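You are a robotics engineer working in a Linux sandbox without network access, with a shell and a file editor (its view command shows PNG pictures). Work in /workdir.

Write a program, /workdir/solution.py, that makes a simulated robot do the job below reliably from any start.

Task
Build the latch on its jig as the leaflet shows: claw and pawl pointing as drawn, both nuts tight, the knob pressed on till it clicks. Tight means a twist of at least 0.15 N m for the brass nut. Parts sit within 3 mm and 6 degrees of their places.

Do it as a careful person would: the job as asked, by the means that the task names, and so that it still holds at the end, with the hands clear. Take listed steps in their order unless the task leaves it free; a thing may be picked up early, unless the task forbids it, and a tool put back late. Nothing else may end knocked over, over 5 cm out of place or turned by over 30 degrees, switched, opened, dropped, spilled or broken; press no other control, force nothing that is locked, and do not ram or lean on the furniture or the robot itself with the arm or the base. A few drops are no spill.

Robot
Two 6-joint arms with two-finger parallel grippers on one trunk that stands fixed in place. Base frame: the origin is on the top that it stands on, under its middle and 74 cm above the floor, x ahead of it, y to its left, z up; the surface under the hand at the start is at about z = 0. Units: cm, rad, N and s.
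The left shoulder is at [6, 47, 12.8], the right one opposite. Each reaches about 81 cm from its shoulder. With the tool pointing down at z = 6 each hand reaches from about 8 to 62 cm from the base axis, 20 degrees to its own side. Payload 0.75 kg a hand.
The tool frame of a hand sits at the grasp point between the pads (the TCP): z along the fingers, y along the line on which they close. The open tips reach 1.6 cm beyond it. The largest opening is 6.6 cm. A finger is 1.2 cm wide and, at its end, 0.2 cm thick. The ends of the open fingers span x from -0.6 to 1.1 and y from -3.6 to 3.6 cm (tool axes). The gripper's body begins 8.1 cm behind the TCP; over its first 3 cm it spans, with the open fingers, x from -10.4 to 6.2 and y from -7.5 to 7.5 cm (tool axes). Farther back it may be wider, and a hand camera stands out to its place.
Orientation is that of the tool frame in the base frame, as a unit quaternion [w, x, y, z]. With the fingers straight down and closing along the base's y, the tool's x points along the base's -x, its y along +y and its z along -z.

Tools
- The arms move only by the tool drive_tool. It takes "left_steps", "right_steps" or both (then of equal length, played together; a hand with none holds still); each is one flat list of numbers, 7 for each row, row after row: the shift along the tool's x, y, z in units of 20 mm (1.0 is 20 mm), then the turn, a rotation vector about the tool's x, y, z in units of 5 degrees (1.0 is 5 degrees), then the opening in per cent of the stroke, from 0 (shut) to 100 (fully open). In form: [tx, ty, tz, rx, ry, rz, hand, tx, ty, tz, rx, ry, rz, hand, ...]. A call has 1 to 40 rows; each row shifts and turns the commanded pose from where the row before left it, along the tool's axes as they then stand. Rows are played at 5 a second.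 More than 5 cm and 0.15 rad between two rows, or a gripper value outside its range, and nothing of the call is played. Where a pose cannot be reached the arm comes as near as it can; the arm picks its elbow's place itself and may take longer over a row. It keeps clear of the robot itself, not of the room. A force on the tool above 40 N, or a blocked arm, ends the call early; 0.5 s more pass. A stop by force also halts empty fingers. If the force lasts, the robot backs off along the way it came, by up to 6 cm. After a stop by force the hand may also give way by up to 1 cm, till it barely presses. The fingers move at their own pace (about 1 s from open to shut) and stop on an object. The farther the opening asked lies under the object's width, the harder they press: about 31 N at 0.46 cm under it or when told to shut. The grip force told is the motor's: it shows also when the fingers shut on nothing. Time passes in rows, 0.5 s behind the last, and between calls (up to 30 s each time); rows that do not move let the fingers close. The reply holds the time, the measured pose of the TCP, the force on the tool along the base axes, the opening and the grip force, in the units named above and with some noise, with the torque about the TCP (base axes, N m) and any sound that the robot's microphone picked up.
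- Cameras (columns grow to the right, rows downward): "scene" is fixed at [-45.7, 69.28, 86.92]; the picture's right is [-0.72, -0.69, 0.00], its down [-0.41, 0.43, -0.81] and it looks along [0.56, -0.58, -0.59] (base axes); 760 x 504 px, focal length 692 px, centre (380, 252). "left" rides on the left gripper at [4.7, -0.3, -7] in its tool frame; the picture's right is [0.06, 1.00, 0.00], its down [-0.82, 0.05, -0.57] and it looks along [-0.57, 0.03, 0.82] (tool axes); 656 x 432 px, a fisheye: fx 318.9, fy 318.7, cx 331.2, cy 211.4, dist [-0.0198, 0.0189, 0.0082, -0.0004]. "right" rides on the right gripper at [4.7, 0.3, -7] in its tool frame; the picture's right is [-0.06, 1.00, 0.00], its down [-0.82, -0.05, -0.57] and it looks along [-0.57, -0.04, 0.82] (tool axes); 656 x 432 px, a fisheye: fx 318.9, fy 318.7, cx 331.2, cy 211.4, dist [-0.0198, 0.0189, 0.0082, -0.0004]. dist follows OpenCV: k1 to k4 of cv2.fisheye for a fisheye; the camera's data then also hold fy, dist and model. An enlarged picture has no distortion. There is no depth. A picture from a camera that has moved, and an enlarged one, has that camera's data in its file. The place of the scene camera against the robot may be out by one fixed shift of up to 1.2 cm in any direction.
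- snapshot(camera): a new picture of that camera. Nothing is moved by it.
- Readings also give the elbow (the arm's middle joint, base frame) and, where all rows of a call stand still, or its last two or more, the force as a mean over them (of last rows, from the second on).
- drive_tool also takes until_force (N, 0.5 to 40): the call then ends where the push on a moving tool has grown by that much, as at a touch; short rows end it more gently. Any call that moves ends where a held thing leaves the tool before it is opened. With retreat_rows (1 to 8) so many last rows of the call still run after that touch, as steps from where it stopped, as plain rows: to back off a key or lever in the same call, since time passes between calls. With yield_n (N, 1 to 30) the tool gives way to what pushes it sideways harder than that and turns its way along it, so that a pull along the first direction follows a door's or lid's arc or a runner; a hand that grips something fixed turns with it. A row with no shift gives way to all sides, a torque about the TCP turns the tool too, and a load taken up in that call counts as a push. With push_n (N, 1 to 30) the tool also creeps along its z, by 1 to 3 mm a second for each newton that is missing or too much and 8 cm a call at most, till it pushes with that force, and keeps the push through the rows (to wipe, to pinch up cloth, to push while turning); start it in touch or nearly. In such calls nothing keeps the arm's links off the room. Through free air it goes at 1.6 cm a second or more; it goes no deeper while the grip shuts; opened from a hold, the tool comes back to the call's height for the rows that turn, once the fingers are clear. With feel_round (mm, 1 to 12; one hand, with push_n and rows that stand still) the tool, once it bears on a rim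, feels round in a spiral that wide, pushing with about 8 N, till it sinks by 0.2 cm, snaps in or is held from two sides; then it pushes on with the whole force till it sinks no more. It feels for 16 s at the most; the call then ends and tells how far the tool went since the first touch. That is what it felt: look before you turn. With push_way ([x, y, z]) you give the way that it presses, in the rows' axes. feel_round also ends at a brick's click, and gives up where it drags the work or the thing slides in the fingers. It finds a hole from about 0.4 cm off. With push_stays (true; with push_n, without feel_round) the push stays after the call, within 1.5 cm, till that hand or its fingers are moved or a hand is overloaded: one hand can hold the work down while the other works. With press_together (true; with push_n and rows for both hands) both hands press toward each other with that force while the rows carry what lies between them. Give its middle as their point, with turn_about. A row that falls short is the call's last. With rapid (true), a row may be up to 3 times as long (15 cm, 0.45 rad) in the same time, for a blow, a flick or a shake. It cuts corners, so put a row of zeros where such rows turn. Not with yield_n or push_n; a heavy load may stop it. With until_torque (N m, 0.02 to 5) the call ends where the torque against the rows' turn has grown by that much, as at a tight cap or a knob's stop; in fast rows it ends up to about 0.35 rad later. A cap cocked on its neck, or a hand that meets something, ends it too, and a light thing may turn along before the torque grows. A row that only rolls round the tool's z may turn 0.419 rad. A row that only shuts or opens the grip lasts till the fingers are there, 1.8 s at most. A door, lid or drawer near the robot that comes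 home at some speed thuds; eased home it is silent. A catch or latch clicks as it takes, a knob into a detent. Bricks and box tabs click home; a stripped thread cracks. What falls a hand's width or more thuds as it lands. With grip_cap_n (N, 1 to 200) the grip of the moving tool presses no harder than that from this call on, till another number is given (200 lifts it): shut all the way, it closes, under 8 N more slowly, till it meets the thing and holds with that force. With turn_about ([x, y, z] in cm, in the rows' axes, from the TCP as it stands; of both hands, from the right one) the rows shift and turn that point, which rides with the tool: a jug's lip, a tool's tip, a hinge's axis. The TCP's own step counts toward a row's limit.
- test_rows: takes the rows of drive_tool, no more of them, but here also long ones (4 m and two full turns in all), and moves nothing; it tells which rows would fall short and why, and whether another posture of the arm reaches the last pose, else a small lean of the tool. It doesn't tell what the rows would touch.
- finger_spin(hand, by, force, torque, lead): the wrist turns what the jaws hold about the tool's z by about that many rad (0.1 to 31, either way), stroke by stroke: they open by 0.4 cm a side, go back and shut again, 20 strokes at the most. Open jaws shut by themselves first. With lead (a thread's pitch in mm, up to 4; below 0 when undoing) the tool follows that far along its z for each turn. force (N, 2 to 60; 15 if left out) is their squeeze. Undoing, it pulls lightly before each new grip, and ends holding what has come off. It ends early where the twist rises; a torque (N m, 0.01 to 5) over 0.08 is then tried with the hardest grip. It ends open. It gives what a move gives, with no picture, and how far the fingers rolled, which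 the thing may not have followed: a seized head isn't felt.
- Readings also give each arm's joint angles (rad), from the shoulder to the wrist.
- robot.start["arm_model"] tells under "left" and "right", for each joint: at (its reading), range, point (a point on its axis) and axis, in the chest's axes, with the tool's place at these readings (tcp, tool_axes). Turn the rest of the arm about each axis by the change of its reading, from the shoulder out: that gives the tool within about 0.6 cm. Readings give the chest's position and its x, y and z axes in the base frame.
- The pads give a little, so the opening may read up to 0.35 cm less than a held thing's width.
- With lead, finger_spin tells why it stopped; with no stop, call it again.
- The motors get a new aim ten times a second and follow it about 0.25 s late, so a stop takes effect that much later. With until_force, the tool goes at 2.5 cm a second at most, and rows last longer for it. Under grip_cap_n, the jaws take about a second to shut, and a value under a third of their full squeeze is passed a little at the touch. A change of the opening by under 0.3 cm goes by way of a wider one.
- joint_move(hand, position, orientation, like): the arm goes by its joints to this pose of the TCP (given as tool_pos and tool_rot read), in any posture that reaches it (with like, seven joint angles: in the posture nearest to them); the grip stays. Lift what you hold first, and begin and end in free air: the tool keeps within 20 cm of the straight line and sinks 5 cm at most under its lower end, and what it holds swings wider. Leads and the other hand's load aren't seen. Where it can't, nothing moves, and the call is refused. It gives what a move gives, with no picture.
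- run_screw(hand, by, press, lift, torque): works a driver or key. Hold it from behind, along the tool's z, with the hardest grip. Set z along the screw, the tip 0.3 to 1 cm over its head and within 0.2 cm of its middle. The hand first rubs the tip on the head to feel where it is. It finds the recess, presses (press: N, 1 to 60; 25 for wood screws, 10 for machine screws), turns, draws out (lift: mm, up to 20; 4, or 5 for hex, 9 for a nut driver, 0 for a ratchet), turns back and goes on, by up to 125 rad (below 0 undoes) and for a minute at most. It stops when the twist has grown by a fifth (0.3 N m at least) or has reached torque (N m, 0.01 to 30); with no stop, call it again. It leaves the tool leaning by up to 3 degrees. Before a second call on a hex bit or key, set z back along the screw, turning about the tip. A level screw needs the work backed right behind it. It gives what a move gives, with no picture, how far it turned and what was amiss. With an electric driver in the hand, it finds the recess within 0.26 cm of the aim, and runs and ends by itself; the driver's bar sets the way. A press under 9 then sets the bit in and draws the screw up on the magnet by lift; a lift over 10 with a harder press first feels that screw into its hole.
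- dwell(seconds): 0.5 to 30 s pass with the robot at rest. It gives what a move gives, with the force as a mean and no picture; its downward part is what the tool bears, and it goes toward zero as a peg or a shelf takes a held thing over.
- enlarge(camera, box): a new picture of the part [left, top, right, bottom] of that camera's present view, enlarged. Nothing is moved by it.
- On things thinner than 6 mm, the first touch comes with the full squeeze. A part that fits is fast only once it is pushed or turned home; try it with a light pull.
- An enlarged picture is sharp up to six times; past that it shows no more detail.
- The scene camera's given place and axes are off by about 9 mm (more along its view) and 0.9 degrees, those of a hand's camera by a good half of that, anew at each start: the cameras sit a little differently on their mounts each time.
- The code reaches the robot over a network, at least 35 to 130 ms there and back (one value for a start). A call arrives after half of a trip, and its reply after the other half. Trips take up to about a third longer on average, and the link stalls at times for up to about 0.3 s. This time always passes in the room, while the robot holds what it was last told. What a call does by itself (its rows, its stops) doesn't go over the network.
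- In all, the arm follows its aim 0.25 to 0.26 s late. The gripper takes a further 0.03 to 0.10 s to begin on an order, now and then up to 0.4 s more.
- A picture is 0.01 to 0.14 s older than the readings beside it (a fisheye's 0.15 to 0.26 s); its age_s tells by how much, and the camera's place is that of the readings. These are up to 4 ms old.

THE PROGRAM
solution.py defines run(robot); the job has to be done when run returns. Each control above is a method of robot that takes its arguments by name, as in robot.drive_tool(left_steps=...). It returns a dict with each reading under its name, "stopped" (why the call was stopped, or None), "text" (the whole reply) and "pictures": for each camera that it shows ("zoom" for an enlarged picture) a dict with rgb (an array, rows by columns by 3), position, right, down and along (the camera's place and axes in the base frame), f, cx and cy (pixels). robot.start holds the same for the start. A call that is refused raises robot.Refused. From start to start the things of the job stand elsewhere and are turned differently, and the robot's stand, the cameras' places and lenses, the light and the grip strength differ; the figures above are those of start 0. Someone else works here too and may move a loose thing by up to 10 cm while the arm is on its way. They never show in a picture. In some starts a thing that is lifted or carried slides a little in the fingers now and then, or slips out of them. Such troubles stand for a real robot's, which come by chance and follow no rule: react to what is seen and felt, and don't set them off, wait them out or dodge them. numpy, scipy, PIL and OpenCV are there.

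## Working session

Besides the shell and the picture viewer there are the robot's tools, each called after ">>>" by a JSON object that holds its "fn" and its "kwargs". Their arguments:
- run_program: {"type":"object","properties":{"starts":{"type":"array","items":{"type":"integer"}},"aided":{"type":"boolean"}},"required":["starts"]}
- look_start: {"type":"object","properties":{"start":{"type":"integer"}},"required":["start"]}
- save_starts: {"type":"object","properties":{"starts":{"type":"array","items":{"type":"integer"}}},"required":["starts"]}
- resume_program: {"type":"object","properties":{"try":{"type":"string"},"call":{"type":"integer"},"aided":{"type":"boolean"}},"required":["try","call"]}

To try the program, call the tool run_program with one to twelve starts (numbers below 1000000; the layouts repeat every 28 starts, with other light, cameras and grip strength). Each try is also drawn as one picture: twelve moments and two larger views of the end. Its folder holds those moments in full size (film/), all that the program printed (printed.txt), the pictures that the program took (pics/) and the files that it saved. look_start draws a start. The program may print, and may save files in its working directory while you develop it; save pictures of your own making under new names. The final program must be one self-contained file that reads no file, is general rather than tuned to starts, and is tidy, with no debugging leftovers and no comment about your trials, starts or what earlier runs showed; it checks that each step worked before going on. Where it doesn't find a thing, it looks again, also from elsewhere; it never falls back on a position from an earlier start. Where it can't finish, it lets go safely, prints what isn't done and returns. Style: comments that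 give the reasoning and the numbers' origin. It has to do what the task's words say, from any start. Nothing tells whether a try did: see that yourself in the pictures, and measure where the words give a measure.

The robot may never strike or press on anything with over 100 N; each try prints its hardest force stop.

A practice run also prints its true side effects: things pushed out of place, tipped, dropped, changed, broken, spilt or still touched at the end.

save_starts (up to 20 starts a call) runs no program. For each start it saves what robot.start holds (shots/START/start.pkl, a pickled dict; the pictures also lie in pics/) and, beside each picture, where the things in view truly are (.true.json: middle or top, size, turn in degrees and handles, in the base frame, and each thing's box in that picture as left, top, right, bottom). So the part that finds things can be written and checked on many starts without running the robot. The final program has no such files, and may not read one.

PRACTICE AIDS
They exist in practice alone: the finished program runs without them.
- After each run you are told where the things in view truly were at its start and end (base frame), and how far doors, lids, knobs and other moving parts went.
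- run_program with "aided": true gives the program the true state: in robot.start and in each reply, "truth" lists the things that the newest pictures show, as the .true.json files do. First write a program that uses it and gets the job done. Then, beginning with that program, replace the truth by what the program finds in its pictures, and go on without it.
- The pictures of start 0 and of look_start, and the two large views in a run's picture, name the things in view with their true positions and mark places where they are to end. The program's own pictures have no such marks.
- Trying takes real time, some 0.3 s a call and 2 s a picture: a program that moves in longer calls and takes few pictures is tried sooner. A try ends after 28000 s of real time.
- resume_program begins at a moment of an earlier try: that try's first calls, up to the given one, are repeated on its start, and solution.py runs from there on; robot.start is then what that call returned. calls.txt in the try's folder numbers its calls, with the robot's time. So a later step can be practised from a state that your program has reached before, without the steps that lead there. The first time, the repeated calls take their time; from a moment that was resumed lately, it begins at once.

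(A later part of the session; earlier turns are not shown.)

```bash
cd /workdir && cat mk.sh && wc -l src/*.py && ls dev runs | head -100
```

```text
#!/bin/bash
# usage: mk.sh [extra files]; builds solution.py
cd /workdir; cat src/[a-z]_*.py "$@" > solution.py; python3 -m py_compile solution.py && wc -l solution.py
   223 src/a_geom.py
   101 src/b_shapes.py
   276 src/c_view.py
   299 src/d_arm.py
   136 src/e_filter.py
   154 src/f_room.py
   250 src/g_find.py
   179 src/h_plan.py
   126 src/i_hands.py
   448 src/j_job.py
  2192 total
dev:
a1.py
an1.py
an2.py
an3.py
an4.py
an5.py
an6.py
an7.py
an8.py
ba.py
ba1.py
ba2.py
ba3.py
ba4.py
ba5.py
base0.py
cal_fit.pkl
drop.py
exp10.py
exp11.py
exp12.py
exp2.py
exp3.py
exp4.py
exp5.py
exp6.py
exp7.py
exp8.py
exp9.py
f1.py
f2.py
f3.py
full.py
k.txt
lf.py
log.py
m1.py
m2.py
m3.py
m4.py
mv.py
q1.py
q2.py
q3.py
q4.py
q5.py
r1.py
rect.py
st.py
sv.py
t1.py
t2.py
t3.py
t4.py
t5.py
t6.py
t7.py
t8.py
u.py
vis.py

runs:
002_start1
004_start1
005_start1
006_start1
006_start2
006_start3
007_start1
008_start0
008_start11
008_start3
008_start4
008_start6
008_start9
009_start0
009_start3
009_start4
010_start0
010_start6
011_start10
011_start13
011_start14
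011_start2
011_start20
011_start21
011_start23
011_start3
011_start4
011_start5
011_start7
011_start9
012_start0
012_start11
012_start12
012_start15
012_start17
012_start26
012_start6
```

```bash
cd /workdir && cat src/a_geom.py src/b_shapes.py
```

```text
import contextlib
import functools
import itertools
import math
from typing import NamedTuple

import cv2
import numpy as np
from scipy.linalg import block_diag
from scipy.spatial import ConvexHull
from scipy.spatial.distance import cdist
from scipy.spatial.transform import Rotation


# ----------------------------------------------------------------------------------------------
# Poses. Lengths are in mm, poses are 4 x 4 matrices, and angles are in degrees unless noted.
# ----------------------------------------------------------------------------------------------
UP = np.array([0.0, 0.0, 1.0])


def pose(p=(0, 0, 0), R=None):
    T = np.eye(4)
    T[:3, 3] = p
    if R is not None:
        T[:3, :3] = R
    return T


def turn(axis, degrees):
    i, j = {'x': (1, 2), 'y': (2, 0), 'z': (0, 1)}[axis]
    T = np.eye(4)
    T[i, i] = T[j, j] = math.cos(math.radians(degrees))
    T[j, i] = math.sin(math.radians(degrees))
    T[i, j] = -T[j, i]
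    return T


def shift(x, y, z):
    return pose((x, y, z))


def inv(T):
    return pose(-T[:3, :3].T @ T[:3, 3], T[:3, :3].T)


def apply(T, points):
    return np.asarray(points, float) @ T[:3, :3].T + T[:3, 3]


def twist(T):
    """The shift (mm) and the rotation vector (rad) of a pose."""
    return np.r_[T[:3, 3], Rotation.from_matrix(T[:3, :3]).as_rotvec()]


def untwist(v):
    return pose(v[:3], Rotation.from_rotvec(v[3:]).as_matrix())


def blend(A, B, mm, degrees=3.0):
    """Poses on the straight way from A (left out) to B, in steps of at most that size."""
    way = twist(inv(A) @ B)
    count = max(math.ceil(np.linalg.norm(way[:3]) / mm), math.ceil(np.degrees(np.linalg.norm(way[3:])) / degrees), 1)
    return [A @ untwist(way * (i + 1) / count) for i in range(count)]


def raised(T, mm):
    return shift(0, 0, mm) @ T


def unit(v):
    return v / (np.linalg.norm(v, axis=-1, keepdims=True) + 1e-12)


def cross(a, b):
    a, b = np.asarray(a), np.asarray(b)
    return a[..., [1, 2, 0]] * b[..., [2, 0, 1]] - a[..., [2, 0, 1]] * b[..., [1, 2, 0]]


def yaw_of(T):
    return np.degrees(np.arctan2(T[1, 0] - T[0, 1], T[0, 0] + T[1, 1]))


def tilt_of(T):
    return np.degrees(np.arccos(np.clip(T[2, 2], -1, 1)))


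def wrap(angle, period=360.0):
    return (angle + period / 2) % period - period / 2


def adjoint(T):
    """Carries a small twist from the frame T into the frame that T is given in."""
    R, p = T[:3, :3], T[:3, 3]
    return np.block([[R, cross(p, R.T).T], [np.zeros((3, 3)), R]])


# ----------------------------------------------------------------------------------------------
# Shapes: stacks of rings, kept as edges (to be found in pictures) and triangles (which hide them).
# ----------------------------------------------------------------------------------------------
class Shape:
    def __init__(self, edges, sides, weight, triangles, normals):
        self.edges = edges          # (n, 2, 3) end points
        self.sides = sides          # (n, 2, 3) normals of the two faces that meet there
        self.weight = weight        # (n, 2) trust in the edge as an outline and as a crease
        self.triangles = triangles  # (m, 3, 3)
        self.normals = normals      # (m, 3) outward; a triangle wound against it is a hole

    def __add__(self, other):
        return Shape(*(np.concatenate(pair) for pair in zip(vars(self).values(), vars(other).values())))

    def at(self, T):
        R = T[:3, :3]
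        return Shape(apply(T, self.edges), self.sides @ R.T, self.weight,
                     apply(T, self.triangles), self.normals @ R.T)

    def trusted(self, factor):
        return Shape(self.edges, self.sides, self.weight * factor, self.triangles, self.normals)

    def corners(self):
        return self.edges.reshape(-1, 3)

    def middle(self):
        return (self.corners().min(0) + self.corners().max(0)) / 2

    def radius(self):
        return np.linalg.norm(self.corners() - self.middle(), axis=1).max()

    def dots(self, spacing):
        """Points along the edges, about so far apart."""
        counts = (np.linalg.norm(self.edges[:, 1] - self.edges[:, 0], axis=1) / spacing).astype(int) + 2
        points = np.concatenate([np.linspace(a, b, n) for (a, b), n in zip(self.edges, counts)])
        return points[np.unique(np.round(points / spacing), axis=0, return_index=True)[1]]

    def grounded(self, T):
        """That pose, raised or lowered till the shape touches the table."""
        return raised(T, -apply(T, self.corners())[:, 2].min())

    def resting(self, T):
        """The pose in which the shape comes to rest on the table if it is let go at T."""
        volumes = np.linalg.det(self.triangles)
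        centre = volumes @ self.triangles.sum(1) / (4 * volumes.sum())
        planes, down = ConvexHull(self.corners() - centre).equations, -T[2, :3]
        for _ in range(8):  # it tips onto the face of its hull that its weight points through
            down = planes[(planes[:, :3] @ down / -planes[:, 3]).argmax(), :3]
        pivot = min(apply(T, self.corners()), key=lambda corner: corner[2])
        tipping = Rotation.align_vectors([-UP], [T[:3, :3] @ down])[0].as_matrix()
        return self.grounded(pose(pivot, tipping) @ shift(*-pivot) @ T)


def loft(outlines, heights, crease=0.3):
    """The solid through outlines of equally many corners, lowest first; clockwise ones make a hole."""
    ring = np.array([np.c_[o, np.full(len(o), z)] for o, z in zip(outlines, heights)], float)
    ahead = np.roll(ring, -1, axis=1)
    wall = unit(cross(ahead[1:] - ring[:-1], ring[1:] - ahead[:-1]))
    lid = np.broadcast_to(UP, (1,) + ring.shape[1:])
    faces = np.concatenate([-lid, wall, lid])

    def join(*columns):
        return np.stack(columns, axis=2).reshape(-1, len(columns), 3)

    edges = np.concatenate([join(ring, ahead), join(ring[:-1], ring[1:])])
    sides = np.concatenate([join(faces[:-1], faces[1:]), join(np.roll(wall, 1, axis=1), wall)])
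    sharp = (sides[:, 0] * sides[:, 1]).sum(1) < 0.85
    ends, next_ends = ring[[0, -1]], ahead[[0, -1]]
    triangles = np.concatenate([
        join(ring[:-1], ahead[:-1], ahead[1:]), join(ring[:-1], ahead[1:], ring[1:]),
        join(ends[:1] * UP, next_ends[:1], ends[:1]), join(ends[1:] * UP, ends[1:], next_ends[1:])])
    normals = np.concatenate([wall, wall, -lid, lid]).reshape(-1, 3)
    return Shape(edges, sides, np.c_[np.ones(len(edges)), crease * sharp], triangles, normals)


def inset(outline, by):
    along = unit(np.roll(outline, -1, axis=0) - outline)
    left = along[:, ::-1] * [-1, 1]
    before = np.roll(left, 1, axis=0)
    return outline + by * (left + before) / (1 + (left * before).sum(1, keepdims=True))


def plate(outline, z0, z1, bevel=0.0, holes=(), crease=0.3):
    shape = None
    for o in [np.array(outline, float)] + [h[::-1] for h in holes]:
        if bevel:
            part = loft([inset(o, bevel), o, o, inset(o, bevel)], [z0, z0 + bevel, z1 - bevel, z1], crease)
        else:
            part = loft([o, o], [z0, z1], crease)
        shape = part if shape is None else shape + part
    return shape


def circle(x, y, radius, corners=24, first=0.0):
    a = np.radians(first) + np.arange(corners) * 2 * np.pi / corners
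    return np.c_[x + radius * np.cos(a), y + radius * np.sin(a)]


def box(x0, x1, y0, y1):
    return np.array([(x0, y0), (x1, y0), (x1, y1), (x0, y1)], float)


def turned(profile, x=0.0, y=0.0, corners=32, bore=False, crease=0.3):
    """A solid of revolution (or a bore) from (radius, height) pairs."""
    return loft([circle(x, y, r, corners)[::-1 if bore else 1] for r, _ in profile], [z for _, z in profile], crease)


def hidden(points, shape):
    """Which points are covered by the shape; both are given in the camera's frame."""
    corners = shape.triangles.reshape(-1, 3)
    if not len(points) or corners[:, 2].min() > points[:, 2].max():
        return np.zeros(len(points), bool)
    if corners[:, 2].min() > 1:
        rays, own = points[:, :2] / points[:, 2:], corners[:, :2] / corners[:, 2:]
        if (rays.min(0) > own.max(0)).any() or (rays.max(0) < own.min(0)).any():
            return np.zeros(len(points), bool)
    a, b, c = shape.triangles.transpose(1, 0, 2)
    depth = (shape.normals * a).sum(1)
    front = depth < 0
    a, b, c, normals, depth = a[front], b[front], c[front], shape.normals[front], depth[front]
    winding = np.sign((cross(b - a, c - a) * normals).sum(1)).astype(np.float32)
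    # The points are drawn 0.4 mm towards the camera, so that their own faces do not hide them.
    p = (points - 0.4 * unit(points)).astype(np.float32)
    hit = p @ normals.T.astype(np.float32) < depth - 0.05
    for u, v in ((a, b), (b, c), (c, a)):
        hit &= p @ (cross(u, v) * winding[:, None]).T.astype(np.float32) < 0
    return hit @ winding > 0.5


# ----------------------------------------------------------------------------------------------
# The things of the job. The sizes were measured in hand-camera pictures from several sides.
# Every part is drawn as it lies in the leaflet's view from above: x to the right, y to the back.
# ----------------------------------------------------------------------------------------------
PIVOTS = np.array([(-34.05, -3.5), (34.05, 3.5)])  # the pawl's bolt and the claw's bolt
POCKET_FLOOR, JIG_TOP = 22.0, 30.4
HEAD, SHOULDER, BOLT_LENGTH = 8.0, 19.7, 37.0
SHEET, LEVER, STRAP = 2.9, 8.4, 4.0  # thickness of the bracket, of pawl and claw, of the strap
PIN, PIN_TOP = (-18.4, 28.3), 20.2
NUT_HEIGHT, KNOB_HEIGHT = 15.9, 26.0
FLANGE = shift(0, 53.6, 0) @ turn('x', 66.3)  # x along the flange, y up its outer face, z into it
REST_HEIGHT = 12.0
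TIP = 14.5  # how far the fingers' ends lie beyond the TCP


def jig_shape():
    corners = ((51.2, -21.6, -90), (51.2, 42.4, 0), (-51.2, 42.4, 90), (-51.2, -21.6, 180))
    top = np.concatenate([circle(x, y, 3.7, 12, first)[:4] for x, y, first in corners])
    base = plate(box(-74.7, 74.7, -49.2, 49.9), -0.2, 10.7, 0.9)
    base.weight[base.edges[:, :, 2].max(1) < 2] *= 0.3  # its foot is lost in its own shadow
    shape = base + plate(box(-54.9, 54.9, -25.4, 46.1), 10.7, POCKET_FLOOR).trusted(0.4)
    shape += plate(top, POCKET_FLOOR, JIG_TOP, 0, [circle(x, y, 11.8, 6) for x, y in PIVOTS], crease=0.5)
    shape += plate(box(-43.15, 37.15, -46.8, -30.7), 10.7, 10.71, crease=1.0)  # the label
    for x in (-66.15, 66.15):
        for y in (-39.65, 40.25):
            shape += turned([(5.2, 10.7), (5.2, 14.8), (4.6, 15.4)], x, y, 16).trusted(0.3)
    return shape


def bracket_shape():
    outline = [(-49.6, 52.0), (-46.8, 44.3), (-47.9, 37.4), (-52.9, 32.3), (-59.8, 30.3), (-65.9, 30.3),
               (-65.8, 24.3), (-46.9, -14.4), (-41.9, -18.5), (20.0, -51.4), (26.0, -51.6), (26.9, -48.7),
               (21.9, -40.8), (22.8, -32.6), (30.0, -27.5), (39.0, -30.3), (46.3, -40.6), (52.2, -43.5),
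               (59.0, -41.4), (58.8, -33.5), (30.1, 52.2)]
    holes = [circle(*PIVOTS[0], 6.84), circle(*PIVOTS[1], 5.9), circle(-28.9, 19.5, 3.15, 16),
             circle(-18.8, 4.4, 3.15, 16), circle(50.1, -34.5, 4.1, 16)]
    hook = [(-0.5, 1.2), (13.4, 1.2), (13.4, 11.3), (5.6, 11.3), (5.6, 16.2), (8.1, 16.2), (8.1, 20), (-0.5, 20)]
    return (plate(outline, 0, SHEET, 0.35, holes)
            + plate(box(-49.9, 29.7, 1, 18.9), 0, 2.4, 0.3).at(FLANGE).trusted(0.6)
            + plate(hook, 0, 2.3, 0.3).at(shift(42.5, 8.6, 0) @ turn('z', 107.5) @ turn('x', 102)).trusted(0.3))


def pawl_shape():
    outline = [(-25.4, 22.3), (-10.7, -1.2), (-8.3, -6.7), (-3.6, -10.0), (2.2, -10.4), (45.3, -2.1),
               (45.0, 3.7), (7.3, 11.1), (-11.2, 33.3), (-19.2, 37.2), (-26.9, 31.3)]
    return (plate(outline, 0, LEVER, 0.55, [circle(0, 0, 5.8)], crease=0.6)
            + turned([(2.95, LEVER), (2.95, PIN_TOP - 0.9), (2.05, PIN_TOP)], *PIN, corners=20, crease=0.6))


def claw_shape():
    outline = [(-20, -2), (-15, -7), (-17, -29), (-13, -43), (-8, -43), (-7, -20), (-2, -15.5), (6, -15.5),
               (11, -20), (11, -38), (15.9, -38), (18, -17), (8.1, -1.5), (7.6, 3.1), (4.9, 6.6), (0.6, 8.2),
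               (-2.9, 7.5), (-5.7, 5.7), (-6.9, 4), (-21, 4)]
    return plate(outline, 0, LEVER, 0.55, [circle(0, 0, 5.8)])


def strap_shape():
    half = np.linalg.norm(PIVOTS[1])
    outline = np.r_[circle(half, 0, 9.5, 12, -90)[:7], circle(-half, 0, 9.5, 12, 90)[:7]]
    return plate(outline, 0, STRAP, 0.55, [circle(-half, 0, 4.5), circle(half, 0, 4.5)])


def rest_shape(length):
    """Two bars and the low link between them, on which the bracket or the strap lies ready."""
    return (plate(box(-30, -20, -length / 2, length / 2), 0, REST_HEIGHT, 0.4)
            + plate(box(20, 30, -length / 2, length / 2), 0, REST_HEIGHT, 0.4)
            + plate(box(-20, 20, -5, 5), 0, 6, 0.4).trusted(0.3))


def leaflet_shape():
    """The board, leaning back from the middle of its foot. The unseen ribs make its face an obstacle."""
    ribs = [plate(box(-200, 200, y, y + 27), -1.5, -1).trusted(0) for y in range(27, 270, 54)]
    return sum(ribs, plate(box(-210, 210, 0, 297), -2, 0, crease=1.0)).at(shift(0, 0, 4) @ turn('x', 61.5))


def fingers_shape(opening, slack=0.0):
    """Both fingers in the tool's frame, each grown by slack. Only their wedges are true to size."""
    wedge = [(-26, -15.85, 16.95, 3.95, 19.0), (TIP, -1.2, 8.8, -0.15, 1.55)]  # z, x from, to, y from, to
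    root = [(-62, -18, 22, 7.5, 27), (-54, -24, 29, 7, 27), (-46, -23, 30, 6, 26), (-38, -20, 21, 5.2, 23), wedge[0]]
    fingers = []
    for side, (levels, trust) in itertools.product((1, -1), ((wedge, 1), (root, 0))):
        outlines = [box(x0 - slack, x1 + slack, *sorted(side * (opening / 2 + y) for y in (y0 - slack, y1 + slack)))
                    for _, x0, x1, y0, y1 in levels]
        fingers.append(loft(outlines, [level[0] + slack for level in levels], 0.5).trusted(trust))
    shape = sum(fingers[1:], fingers[0])
    shape.weight[shape.edges[:, :, 2].max(1) < -20] = 0
    return shape


SHAPES = {
    'leaflet': leaflet_shape(), 'bracket rest': rest_shape(60), 'strap rest': rest_shape(40),
    'jig': jig_shape(), 'bracket': bracket_shape(), 'pawl': pawl_shape(), 'claw': claw_shape(), 'strap': strap_shape(),
    'bolt': plate(circle(0, 0, 10.97, 6), 0, HEAD, 0.55, crease=0.6) + turned(
        [(5.38, HEAD), (5.38, SHOULDER - 1.35), (3.97, SHOULDER), (3.97, BOLT_LENGTH - 1.1), (2.87, BOLT_LENGTH)],
        crease=0.6),
    'nut': turned([(9.4, 0), (10.25, 1), (10.25, NUT_HEIGHT - 1), (9.4, NUT_HEIGHT)], crease=0.5) + turned(
        [(5.1, 0), (4.4, 0.7), (4.4, NUT_HEIGHT - 0.7), (5.1, NUT_HEIGHT)], bore=True, crease=0.5),
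    'knob': turned([(7.35, 0), (7.95, 0.6), (7.95, 14), (9.17, 18.2), (9.17, 23), (7, KNOB_HEIGHT)]),
}
```

```bash
cd /workdir && cat src/c_view.py src/d_arm.py
```

```text
# ----------------------------------------------------------------------------------------------
# Pictures, and fitting the shapes' edges to them.
# ----------------------------------------------------------------------------------------------
class Body:
    """A shape at a pose."""

    def __init__(self, shape, T):
        self.shape, self.T = shape, T


class View:
    """A pinhole picture; T is the camera's pose (x right, y down, z along the view)."""

    def __init__(self, picture):
        self.T = self.told = camera_pose(picture)
        self.rgb = np.asarray(picture['rgb'])[..., :3]
        self.size = np.array(self.rgb.shape[1::-1])
        self.f = float(picture['f'])
        self.centre = np.array([picture['cx'], picture['cy']]) - 0.5
        self.cache = {}

    def pixels(self, points):
        """Where points of the camera's frame appear."""
        return self.f * points[..., :2] / np.maximum(points[..., 2:], 1e-3) + self.centre

    def project(self, points):
        return self.pixels(apply(inv(self.T), points))

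    def on_level(self, pixels, height=0.0):
        """Where the rays through these pixels meet the level of that height."""
        rays = np.insert((pixels - self.centre) / self.f, 2, 1.0, axis=-1) @ self.T[:3, :3].T
        return self.T[:3, 3] + rays * (height - self.T[2, 3]) / np.minimum(rays[..., 2:], -1e-3)

    def scale(self, point):
        """Pixels per mm at that point."""
        return self.f / max(apply(inv(self.T), point)[2], 10.0)

    def inside(self, pixels, margin=3):
        return ((pixels > margin) & (pixels < self.size - 1 - margin)).all(-1)

    def sample(self, pixels, blur):
        if blur not in self.cache:
            self.cache[blur] = cv2.GaussianBlur(self.rgb.astype(np.float32), (0, 0), blur)
        grid = pixels.reshape(len(pixels), -1, 2).astype(np.float32)
        colours = cv2.remap(self.cache[blur], grid, None, cv2.INTER_LINEAR, borderMode=cv2.BORDER_REPLICATE)
        return colours.reshape(pixels.shape[:-1] + (3,))

    def edge_maps(self, cell):
        """For each of 8 directions, how clear an edge each cell of the picture holds (0 to 1)."""
        if 'edges' not in self.cache:
            image = cv2.GaussianBlur(self.rgb.astype(np.float32), (0, 0), 0.9)
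            fine = image - cv2.GaussianBlur(image, (0, 0), 3.0)
            gx, gy = cv2.Sobel(fine, -1, 1, 0) / 8, cv2.Sobel(fine, -1, 0, 1) / 8
            xx, yy, xy = (cv2.blur((a * b).sum(2), (3, 3)) for a, b in ((gx, gx), (gy, gy), (gx, gy)))
            power = np.hypot(xx - yy, 2 * xy)
            strength, angle = power / (power + (1 + 0.015 * image.mean(2)) ** 2), np.arctan2(2 * xy, xx - yy)
            self.cache['edges'] = [strength * np.clip(2 * np.cos(angle - k * math.pi / 4) - 1, 0, 1) for k in range(8)]
        if ('edges', cell) not in self.cache:
            pooled = [cv2.dilate(m, np.ones((cell, cell), np.uint8))[cell // 2::cell, cell // 2::cell]
                      for m in self.cache['edges']]
            maps = np.array([cv2.GaussianBlur(m, (0, 0), 0.7) for m in pooled])
            self.cache['edges', cell] = maps - 0.5 * maps.mean(0)  # clutter has edges in all directions
        return self.cache['edges', cell]

    def colours(self):
        """Masks of the four colours of the job's things, told from the table's by ratios, which shadows keep."""
        if 'colours' not in self.cache:
            red, green, blue = np.log(cv2.GaussianBlur(self.rgb.astype(np.float32), (0, 0), 1.0) + 10).transpose(2, 0, 1)
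            warm, yellow = red - blue, green - (red + blue) / 2
            # The table is the warmest of the large, bright faces. Against it, steel and black paint read
            # about -0.22, the strap -1.1, brass +0.65 and the knob +0.9 with a yellow of -0.5.
            plain = (green > np.percentile(green, 75) - 0.5) & (np.abs(warm - 0.25) < 0.3)
            warm -= np.percentile(warm[plain], 80) if plain.any() else 0.3
            self.cache['colours'] = {'grey': (warm < -0.125) & (warm > -0.6), 'blue': warm < -0.6,
                                     'brass': (warm > 0.25) & (yellow > -0.1), 'red': (warm > 0.25) & (yellow < -0.2)}
        return self.cache['colours']

    def silhouette(self, body):
        """The pixels that a body covers."""
        shape, mask = body.shape.at(inv(self.T) @ body.T), np.zeros(self.size[::-1], bool)
        corners = self.pixels(shape.corners())
        low, high = (np.clip(v, 0, self.size).astype(int) for v in (corners.min(0), corners.max(0) + 2))
        if (high > low).all():
            step = int(max(high - low) / 130) + 1
            grid = np.mgrid[low[0]:high[0]:step, low[1]:high[1]:step].T + (step - 1) / 2
            far = 5000 * np.insert((grid - self.centre) / self.f, 2, 1.0, axis=2)
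            covered = hidden(far.reshape(-1, 3), shape).reshape(grid.shape[:2]).repeat(step, 0).repeat(step, 1)
            mask[low[1]:high[1], low[0]:high[0]] = covered[:high[1] - low[1], :high[0] - low[0]]
        return mask


def grown(mask, pixels):
    return cv2.distanceTransform((~mask).astype(np.uint8), cv2.DIST_L2, 3) <= pixels


def camera_pose(picture):
    axes = np.array([picture['right'], picture['down'], picture['along']], float).T
    return pose(np.array(picture['position']) * 10, Rotation.from_matrix(axes).as_matrix())


class Trace:
    """Points along the edges of a body that a view should show, where other bodies do not cover them."""

    def __init__(self, view, body, others=(), most=600):
        self.view, self.body = view, body
        shape = body.shape.at(inv(view.T) @ body.T)
        facing = (shape.sides * shape.edges[:, :1]).sum(2) < 0
        weight = np.where(facing[:, 0] != facing[:, 1], shape.weight[:, 0], shape.weight[:, 1] * facing[:, 0])
        ends = view.pixels(shape.edges)
        length = np.linalg.norm(ends[:, 1] - ends[:, 0], axis=1)
        length = np.minimum(length, 3000) * (weight > 0) * (shape.edges[:, :, 2].min(1) > 10)
        total = np.cumsum(length)
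        spacing = max(np.clip(total[-1] / 150, 2, 5), total[-1] / (3 * most))
        marks = np.arange(spacing / 2, total[-1], spacing)
        index = np.searchsorted(total, marks)
        part = (1 - (total[index] - marks) / length[index])[:, None]
        points = shape.edges[index, 0] * (1 - part) + shape.edges[index, 1] * part
        keep = np.flatnonzero(~hidden(points, shape))
        possible = weight[index[keep]].sum()
        keep = keep[view.inside(view.pixels(points[keep]))]
        for other in others:
            if other is not body and len(keep):
                keep = keep[~hidden(points[keep], other.shape.at(inv(view.T) @ other.T))]
        self.shown = weight[index[keep]].sum() / max(possible, 1e-9)
        keep = keep[::len(keep) // most + 1]
        self.weight = weight[index[keep]]
        a, b = body.shape.edges[index[keep]].transpose(1, 0, 2)
        self.points, self.along = a + part[keep] * (b - a), unit(b - a)
        self.scale = view.scale(apply(body.T, body.shape.middle()))

    def place(self):
        """The points' pixels and the edges' normals there, at the body's present pose."""
        T = inv(self.view.T) @ self.body.T
        at = self.view.pixels(apply(T, self.points))
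        along = unit(self.view.pixels(apply(T, self.points + 0.1 * self.along)) - at)
        return at, along[:, ::-1] * [-1, 1]

    def slide(self, reach):
        """The shift in the picture (pixels) that lays the edges best onto it, and its merit."""
        if not len(self.points):
            return np.zeros(2), 0.0
        at, normal = self.place()
        cell = int(np.clip(round(reach / 14), 2, 6))
        n = int(reach / cell) + 1
        if ('padded', cell, n) not in self.view.cache:
            self.view.cache['padded', cell, n] = np.pad(self.view.edge_maps(cell), ((0, 0), (n, n + 1), (n, n + 1)))
        windows = np.lib.stride_tricks.sliding_window_view(
            self.view.cache['padded', cell, n], (2 * n + 1, 2 * n + 1), axis=(1, 2))
        bins = np.round(np.arctan2(normal[:, 1], normal[:, 0]) * 8 / np.pi).astype(int) % 8
        x, y = ((at + 0.5) // cell).astype(int).T
        merit = np.tensordot(self.weight.astype(np.float32), windows[bins, y, x], 1) / (self.weight.sum() + 5)
        away = np.arange(-n, n + 1) / n
        merit *= 1 - 0.1 * (away[:, None] ** 2 + away[None] ** 2)
        row, column = np.unravel_index(merit.argmax(), merit.shape)
        return np.array([column - n, row - n], float) * cell, float(merit.max())

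    def search(self, reach):
        """Find, for each point, the likeliest step in colour across the edge within reach (pixels)."""
        at, self.normal = self.place()
        step = max(0.5, reach / 12)
        offsets = np.arange(-14, 15) * step
        along = self.normal[:, ::-1] * [-1, 1]
        grid = (at[:, None, None] + offsets[None, :, None, None] * self.normal[:, None, None]
                + np.array([-2.0, 0, 2.0])[None, None, :, None] * along[:, None, None])
        colour = self.view.sample(grid, 0.7 if step < 1 else 1.2).mean(2)
        slope = (colour[:, 2:] - colour[:, :-2]) / 2
        # A shadow's soft rim is a wide slope and an edge a narrow one: take the wide part away.
        wide = cv2.blur(slope, (9, 1), borderType=cv2.BORDER_REPLICATE)
        sharp = np.maximum(((slope - wide) * unit(slope)).sum(2), 0) / min(step, 1)
        strength = sharp / (sharp + 2 + 0.03 * colour[:, 1:-1].mean(2))
        peak = (sharp[:, 1:-1] >= sharp[:, :-2]) & (sharp[:, 1:-1] > sharp[:, 2:])
        merit = peak * strength[:, 1:-1] * np.exp(-(offsets[2:-2] / reach) ** 2)
        best = merit.argmax(1) + 1
        rows = np.arange(len(best))
        before, here, after = (sharp[rows, best + k] for k in (-1, 0, 1))
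        fine = np.clip(0.5 * (before - after) / np.minimum(before - 2 * here + after, -1e-6), -0.5, 0.5)
        self.found = at + (offsets[best + 1] + fine * step)[:, None] * self.normal
        self.strength = strength[rows, best] * (merit.max(1) > 0)

    def misses(self):
        return ((self.view.project(apply(self.body.T, self.points)) - self.found) * self.normal).sum(1)

    def pull(self, reach):
        """Normal equations (H, g) for a small twist of the body that would remove the misses."""
        misses = self.misses()
        slopes = np.einsum('ni,nij->nj', self.normal, pixel_slopes(self.view, self.body.T, self.points))
        # An edge is good to half a pixel and 0.12 mm of shape; its points share these errors,
        # so a whole body counts for no more than 25 independent ones.
        error = max(math.hypot(0.5, 0.12 * self.scale), 0.25 * reach)
        weight = self.weight * np.clip(2.5 * self.strength, 0, 1) / (1 + (misses / (1.6 * error)) ** 2) ** 2
        weight *= min(0.3, 25 / self.weight.sum()) / error ** 2
        return slopes.T @ (slopes * weight[:, None]), slopes.T @ (misses * weight)

    def support(self):
        """The share of the points that have a clear edge right under them."""
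        if not len(self.points):
            return 0.0
        good = np.clip(2.5 * self.strength, 0, 1) * (np.abs(self.misses()) < max(1.1, 0.3 * self.scale))
        return float((good * self.weight).sum() / (self.weight.sum() + 2))


def pixel_slopes(view, T, points):
    """How the pixels of a body's points move with a small twist of the body, as (n, 2, 6)."""
    to_camera = inv(view.T) @ T
    p = apply(to_camera, points)
    R = to_camera[:3, :3]
    shifts = view.f / p[:, 2, None, None] * (R[:2] - (p[:, :2] / p[:, 2:])[:, :, None] * R[2])
    return np.concatenate([shifts, cross(points[:, None], shifts)], axis=2)


def likeliest(view, shape, poses, covariance, reach, others=()):
    """Slide each of the poses over the picture; returns them as moved, the best first, with their merits."""
    tried = []
    for T in poses:
        trace = Trace(view, Body(shape, T), others, most=200)
        pixels, merit = trace.slide(reach)
        G = pixel_slopes(view, T, shape.middle()[None])[0][:, :3]
        C = covariance[:3, :3]
        tried.append((merit, T @ shift(*C @ G.T @ np.linalg.solve(G @ C @ G.T + np.eye(2), pixels))))
    return sorted(tried, key=lambda pair: -pair[0])


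def fit(view, body, expected, covariance, others, reach):
    """Pull the body's edges onto the picture, searching less far in each round; returns its trace.

    The body was expected at that pose, with that covariance.
    """
    prior = np.linalg.inv(covariance)
    for i, r in enumerate([r for r in (17, 12, 9, 6, 4, 3, 2.5, 2.5) if r <= reach]):
        if i % 3 == 0:
            trace = Trace(view, body, others)
        if not len(trace.points):
            break
        trace.search(r)
        for _ in range(3):
            H, g = trace.pull(r)
            body.T = body.T @ untwist(np.linalg.solve(H + prior, -g - prior @ twist(inv(expected) @ body.T)))
    return trace


def locate(view, shape, expected, covariance, others=()):
    """Fit a shape that is expected at about this pose. If that is vague, start from several guesses."""
    points = np.vstack([shape.middle(), shape.corners()[::len(shape.corners()) // 30 + 1]])
    G = pixel_slopes(view, expected, points)
    place, form = (math.sqrt(np.einsum('nij,jk,nik->n', g, covariance, g).max()) for g in (G[:1], G - G[0]))
    if place + form < 3.5:
        return fit(view, Body(shape, expected), expected, covariance, others, max(4, 2.6 * (place + form)))
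    # Sliding covers the place in the picture; the guesses cover what is left, in steps of a few pixels.
    gain = covariance @ G[0].T @ np.linalg.inv(G[0] @ covariance @ G[0].T + np.eye(2))
    draws = np.random.default_rng(0).standard_normal((int(min(form ** 1.5, 60)), 6))
    draws = 1.2 * draws @ np.linalg.cholesky(covariance).T @ (np.eye(6) - gain @ G[0]).T
    guesses = [expected] + [expected @ untwist(draw) for draw in draws]
    slid = likeliest(view, shape, guesses, covariance, min(3 * place + 4, 200), others)
    starts = zip([T for _, T in slid[:2] + slid], (6, 6, 12, 12, 17, 17)[:2 + int(form)])
    traces = [fit(view, Body(shape, T), expected, covariance, others, reach) for T, reach in starts]

    def merit(trace):
        return trace.support() - 0.004 * surprise(expected, trace.body.T, covariance)

    best = max(traces, key=merit)
    return max(best, fit(view, Body(shape, best.body.T), expected, covariance, others, 12), key=merit)


def surprise(expected, found, covariance):
    """The squared distance of two poses, in standard deviations."""
    away = twist(inv(expected) @ found)
    return away @ np.linalg.solve(covariance, away)


def spread(T, about, mm, degrees, axes=None):
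    """The covariance of a pose's twist, for errors of a point of the body along the base's or other axes."""
    sigma = np.r_[np.broadcast_to(mm, 3), np.radians(np.broadcast_to(degrees, 3))]
    carry = adjoint(inv(T) @ pose(apply(T, about), axes))
    return carry @ np.diag(sigma ** 2) @ carry.T


# ----------------------------------------------------------------------------------------------
< truncated lines 280-281 >
...-----------------------
JOINTS = [0, 1, 3, 4, 5, 6]  # the third of the seven listed joints does not exist on these arms
DOWN = pose(R=np.diag([-1.0, 1.0, -1.0]))  # fingers straight down, closing along the base's y
STROKE = 66.0
# Usable ranges: inside the true ones, and away from the stretched elbow and the straight wrist.
LOWEST, HIGHEST = np.array([-2.2, -1.3, 0.5, -2.0, 0.35, -2.95]), np.array([2.2, 1.2, 3.0, 2.0, 2.1, 2.95])
# Measured from aims and readings of each joint: where it rests against its aim and how much farther
# friction holds it back (in rad, and in rad per N m of weight), and its stiffness (N mm per rad).
SAG = np.array([(0, -6, 6, 0, 1, 0), (0, 3.6, 0, 7.5, 2, 0)]) / 1000
FRICTION = np.array([(2.7, 3, 5, 3, 3, 3), (0, 1.3, 0, 0, 0, 0)]) / 1000
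STIFFNESS = np.array([100, 120, 100, 25, 25, 25]) * 1000
# The hand as balls in the tool's frame (x, y, z, radius): rail, motor, wrist and the two cameras.
HAND = np.array([(0, 50, -96, 34), (0, -50, -96, 34), (0, 0, -100, 40), (0, 0, -150, 45), (0, 0, -200, 45),
                 (47, 0, -80, 17), (-45, 0, -135, 25), (-77, 0, -112, 36)], float)


class Trouble(Exception):
    """Something did not go as planned; the step may be tried again."""


class Stopped(Trouble):
    """The robot ended a move early."""


class Missing(Trouble):
    """A part is not where it was believed to be."""

    def __init__(self, thing):
        super().__init__(f'the {thing.kind} is lost from sight')
        self.thing = thing


class Arm:
    """One arm: its joints, how far their readings are off, and where it has been told to be."""

    def __init__(self, robot, side):
        self.robot, self.side = robot, side
        model = robot.start['arm_model'][side]
        at, axes = np.array(model['at'])[JOINTS], np.array(model['axis'])[JOINTS]
        points = np.vstack([np.array(model['point'])[JOINTS], model['tcp']]) * 10
        self.shoulder = points[1] + np.array(robot.start['chest position']) * 10
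        upper, fore, tool = np.diff(points[[1, 2, 4, 6]], axis=0)
        self.upper, self.fore, self.tool = np.linalg.norm([upper, fore, tool], axis=1)
        self.bend = math.atan2(upper @ cross(axes[1], UP), upper[2]) - at[1]  # the upper arm's lean at zero
        self.sign = np.sign([axes[0][2], 1, 1, axes[3] @ fore, 1, axes[5] @ tool])
        # Offsets of the six joints, their give under weight, and the twist of the camera on its mount.
        self.errors = np.zeros(18)
        self.load, self.clicked = None, False
        self.read(robot.start)
        self.lens = robot.start['pictures'][side]
        self.camera_mount = inv(self.told) @ camera_pose(self.lens)
        self.lag, self.grip, self.verdicts, self.set_out = np.zeros(6), 100.0, {}, (self.q, self.q)
        self.setbacks = []  # postures in which something went wrong
        self.forget_aim()

    # --- Geometry

    def frames(self, q):
        """The frames of the six joints, each with z along its link, and that of the tool."""
        a = np.degrees(q * self.sign)
        waist = shift(*self.shoulder) @ turn('z', a[0])
        upper = waist @ turn('y', a[1] + math.degrees(self.bend))
        fore = upper @ shift(0, 0, self.upper) @ turn('y', a[2] - math.degrees(self.bend))
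        rolled = fore @ shift(0, 0, self.fore) @ turn('z', a[3])
        wrist = rolled @ turn('y', a[4])
        hand = wrist @ turn('z', a[5])
        return waist, upper, fore, rolled, wrist, hand, hand @ shift(0, 0, self.tool)

    def screws(self, q):
        """The twist, in the base frame, of a unit turn of each joint, as columns."""
        frames = self.frames(q)
        axes = np.array([T[:3, k] for T, k in zip(frames, (2, 1, 1, 2, 1, 2))]) * self.sign[:, None]
        return np.c_[cross([T[:3, 3] for T in frames[:6]], axes), axes].T

    def torques(self, q, point, force):
        """The joints' torques (N mm) of a force at a point of the hand."""
        return self.screws(q).T @ np.r_[force, cross(point, force)]

    def weight_torques(self, q):
        """Roughly what the arm's own weight, some 15 N at the hand, asks of each joint (N m)."""
        return self.torques(q, apply(self.frames(q)[6], (0, 0, -130)), -15 * UP) / 1000

    def offsets(self, q):
        return self.errors[:6] + self.errors[6:12] * self.weight_torques(q)

    def pose_at(self, q):
        return self.frames(q + self.offsets(q))[6]

    def elbow_angles(self, out, up):
        """Shoulder and elbow for a wrist that far out from the shoulder and above it, or None."""
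        cosine = (out ** 2 + up ** 2 - self.upper ** 2 - self.fore ** 2) / (2 * self.upper * self.fore)
        if abs(cosine) > 1:
            return None
        fold = math.acos(cosine)
        lean = math.atan2(out, up) - math.atan2(self.fore * math.sin(fold), self.upper + self.fore * cosine)
        return lean - self.bend, fold + self.bend

    def inverse(self, T):
        """The joint angles of the plain chain for a pose, elbow up, or None."""
        x, y, z = T[:3, 3] - self.tool * T[:3, 2] - self.shoulder
        waist, angles = math.atan2(y, x), self.elbow_angles(math.hypot(x, y), z)
        if angles is None:
            return None
        R = (turn('z', math.degrees(waist)) @ turn('y', math.degrees(sum(angles)))).T @ T
        wrist = math.atan2(R[1, 2], R[0, 2]), math.acos(np.clip(R[2, 2], -1, 1)), math.atan2(R[2, 1], -R[2, 0])
        return np.r_[waist, angles, wrist] * self.sign

    def joints_for(self, T, slack=0.0):
        """The readings at which the tool truly is at T, or None if they are not usable."""
        q = self.inverse(T)
        if q is None:
            return None
        q = q - self.offsets(q)
        return q if (q > LOWEST - slack).all() and (q < HIGHEST + slack).all() else None

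    def between(self, start, end, mm=30.0, rad=0.12):
        """Postures from start (left out) to end; the wrist's radius and height change evenly, so it never dips."""
        def polar(q):
            x, y, z = self.frames(q)[4][:3, 3] - self.shoulder
            return np.array([q[0], math.hypot(x, y), z, q[3], q[1] + q[2] + q[4], q[5]])

        a, b = polar(start), polar(end)
        change = np.abs(b - a)
        angles = change[3] + change[4]
        travel = math.hypot(change[0] * max(a[1], b[1]), change[1], change[2]) + self.tool * angles
        count = max(math.ceil(travel / mm), math.ceil((change[0] + angles + change[5]) / rad), 1)
        path = []
        for waist, out, up, roll, pitch, spin in np.linspace(a, b, count + 1)[1:]:
            lean, fold = self.elbow_angles(out, up)
            path.append(np.array([waist, lean, fold, roll, pitch - lean - fold, spin]))
        return path

    def tucked(self, waist, spin=0.0):
        """A posture with the hand drawn in and pointing down, some 18 cm over the table."""
        lean, fold = self.elbow_angles(260, 265)
        return np.array([waist, lean, fold, 0, math.pi - lean - fold - 0.15, spin])

    def line(self, T, mm, start=None):
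        """Postures along the straight way to a pose."""
        start = self.pose_at(self.wanted) if start is None else start
        path = [self.joints_for(step, slack=0.09) for step in blend(start, T, mm)]
        if any(q is None for q in path):
            raise Trouble(f'the {self.side} hand cannot reach along its way')
        return path

    def balls(self, q, opening):
        """Links, hand and the roots of the fingers as balls in the base frame; the links come first."""
        frames = self.frames(q + self.errors[:6])
        links = [np.r_[apply(frames[k], (0, 0, z)), r] for k, r in ((1, 45), (2, 38)) for z in (70, 140, 210, 280)]
        hand = np.vstack([HAND] + [(3, side * (opening / 2 + 15), -52, 30) for side in (1, -1)])
        return np.vstack([links, np.c_[apply(frames[6], hand[:, :3]), hand[:, 3]]]), frames[6]

    def foot(self):
        """The arm's foot as balls, from its plate up to the shoulder."""
        x, y, z = self.shoulder
        return np.vstack([np.c_[circle(x, y, 92, 16), np.zeros(16), np.full(16, 16)], (x, y, 40, 75), (x, y, z, 60)])

    # --- Readings

    def read(self, reply):
        w, x, y, z = reply[self.side + '_tool_rot']
        self.told = pose(np.array(reply[self.side + '_tool_pos']) * 10, Rotation.from_quat([x, y, z, w]).as_matrix())
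        # The pose is told more finely than the angles, so these are worked out from it.
        listed, q = np.array(reply[self.side + '_joint angles'])[JOINTS], self.inverse(self.told)
        self.q = q if q is not None and np.abs(q - listed).max() < 0.03 else listed
        self.opening = reply[self.side + '_opening'] * 10
        self.force = np.array(reply[self.side + '_wrist_force'])
        self.torque = np.array(reply[self.side + '_torque'])
        self.clicked |= 'snap' in reply['text'] or 'click' in reply['text']

    @property
    def T(self):
        return self.pose_at(self.q)

    def camera(self, told):
        """The true pose of the camera, from the one that a picture tells."""
        return self.T @ inv(self.frames(self.q)[6]) @ told @ untwist(self.errors[12:])

    def slopes(self):
        """The tool's twist in the base frame for a unit change of each joint's offset and give."""
        screws = self.screws(self.q + self.offsets(self.q))
        return np.c_[screws, screws * self.weight_torques(self.q)]

    def nudge(self, change):
        self.errors += change

    # --- Moves

    def call(self, control, **arguments):
        """Run one of the robot's controls. After a stop, the aim that the motors hold is no longer known."""
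        try:
            reply = getattr(self.robot, control)(**arguments)
        except self.robot.Refused as refusal:
            self.forget_aim()
            raise Trouble(str(refusal)) from refusal
        self.read(reply)
        if reply['stopped']:
            self.forget_aim()
        if self.load and self.opening < 1:
            raise Missing(self.load)
        return reply

    def forget_aim(self):
        self.wanted, self.heading, self.aim_known = self.q, np.zeros(6), False
        self.aim = self.aim_for(self.q)

    def aim_for(self, q, push=0.0):
        """The aim that leads each joint by its sag and, in the way that it turns, by its friction.

        A push (N, downwards) is asked of the joints by their stiffness: an aim that just lay lower
        would also swing the soft wrist, and shove the work sideways.
        """
        weight = self.weight_torques(q)
        lead = self.heading * (FRICTION[0] + FRICTION[1] * np.abs(weight)) - SAG[0] - SAG[1] * weight - self.lag
        return q + lead + self.torques(q, self.frames(q)[6][:3, 3], -push * UP) / STIFFNESS

    def restate_aim(self):
        """Rows are steps from the last aim; a joint move on the spot says outright where that is."""
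        aim = self.aim
        T = self.frames(aim)[6]
        x, y, z, w = Rotation.from_matrix(T[:3, :3]).as_quat().tolist()
        reply = self.call('joint_move', hand=self.side, position=(T[:3, 3] / 10).tolist(), orientation=[w, x, y, z],
                          like=np.insert(aim, 2, 0).tolist())
        self.aim_known = not reply['stopped']

    def rows(self, start, end):
        """The rows from one aim to another, each within the drive's limits of 5 cm and 0.15 rad."""
        step = twist(inv(self.frames(start)[6]) @ self.frames(end)[6])
        pieces = max(1, math.ceil(np.linalg.norm(step[:3]) / 48), math.ceil(np.linalg.norm(step[3:]) / 0.145))
        stops = [self.frames(aim)[6] for aim in np.linspace(start, end, pieces + 1)]
        steps = [twist(inv(before) @ after) for before, after in itertools.pairwise(stops)]
        return [[*step[:3] / 20, *np.degrees(step[3:]) / 5, self.grip] for step in steps]

    def allowed(self, q):
        """Whether the robot's own guard, which keeps wide of all its body, lets the arm take this posture."""
        key = tuple(np.round(q / 0.01))
        if key not in self.verdicts:
            step = twist(inv(self.frames(self.aim)[6]) @ self.frames(self.aim_for(q))[6])
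            row = np.r_[step[:3] / 20, np.degrees(step[3:]) / 5, self.grip].tolist()
            self.verdicts[key] = self.robot.test_rows(**{self.side + '_steps': row})['text']
        return 'no clear posture' not in self.verdicts[key]

    def follow(self, path, push=0.0, rest=0):
        """Lead the joints through these postures, one a row, then stand for `rest` rows."""
        if not self.aim_known:
            self.restate_aim()
        rows, self.set_out = [], (self.q, self.wanted)
        for q in path:
            self.heading = np.clip(self.heading + 2 * (q - self.wanted) / FRICTION[0], -1, 1)
            self.wanted, before, self.aim = q, self.aim, self.aim_for(q, push)
            rows += self.rows(before, self.aim)
        self.play(rows, rest)

    def unbend(self):
        """Bring back an elbow that is stretched or past its stretch, where drawing the hand in would fold it wrongly.

        The hand is tipped inwards with the wrist at its stop (2.2 rad), which leaves the drive only the elbow for it.
        """
        if self.q[2] < 0.33 and self.q[4] > 1.8:
            bent = self.q + (0.6 - self.q[2]) * np.array([0, -0.5, 1, 0, 0, 0])
            bent[4] = 2.18
            self.follow(np.linspace(self.q, bent, 7)[1:], rest=2)

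    def roll(self, to, step=0.4, rest=0, **stops):
        """Turn the last joint alone; rows that do no more than that may be this long (rad)."""
        if not self.aim_known:
            self.restate_aim()
        change = (to - self.wanted[5]) * np.eye(6)[5]
        count = int(abs(change[5]) / step) + 1
        self.wanted, self.aim = self.wanted + change, self.aim + change
        self.play([[0, 0, 0, 0, 0, self.sign[5] * np.degrees(change[5]) / 5 / count, self.grip]] * count, rest, **stops)

    def play(self, rows, rest, **stops):
        rows = rows + [[0, 0, 0, 0, 0, 0, self.grip]] * rest
        for first in range(0, len(rows), 40):
            steps = {self.side + '_steps': np.ravel(rows[first:first + 40]).tolist()}
            reply = self.call('drive_tool', **steps, **stops)
            if reply['stopped']:
                raise Stopped(reply['stopped'])
            if 'out of reach' in reply['text']:
                self.forget_aim()
                raise Trouble(f'the {self.side} arm fell short')

    def learn_lag(self, gain):
        """In free air, what is left between the readings and the wanted posture is more lag.

        A joint that stands still while its aim comes up from behind tells nothing of that.
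        """
        error, went, asked = self.q - self.wanted, self.q - self.set_out[0], self.wanted - self.set_out[1]
        waiting = (np.abs(went) < 0.3 * np.abs(asked)) & (error * asked > 0) & (np.abs(asked) > 0.001)
        self.lag = np.clip(self.lag + gain * error * ~waiting, -0.05, 0.05)

    def set_opening(self, mm):
        self.grip = float(np.clip(100 * mm / STROKE, 0, 100))
        self.follow([], rest=3)
```

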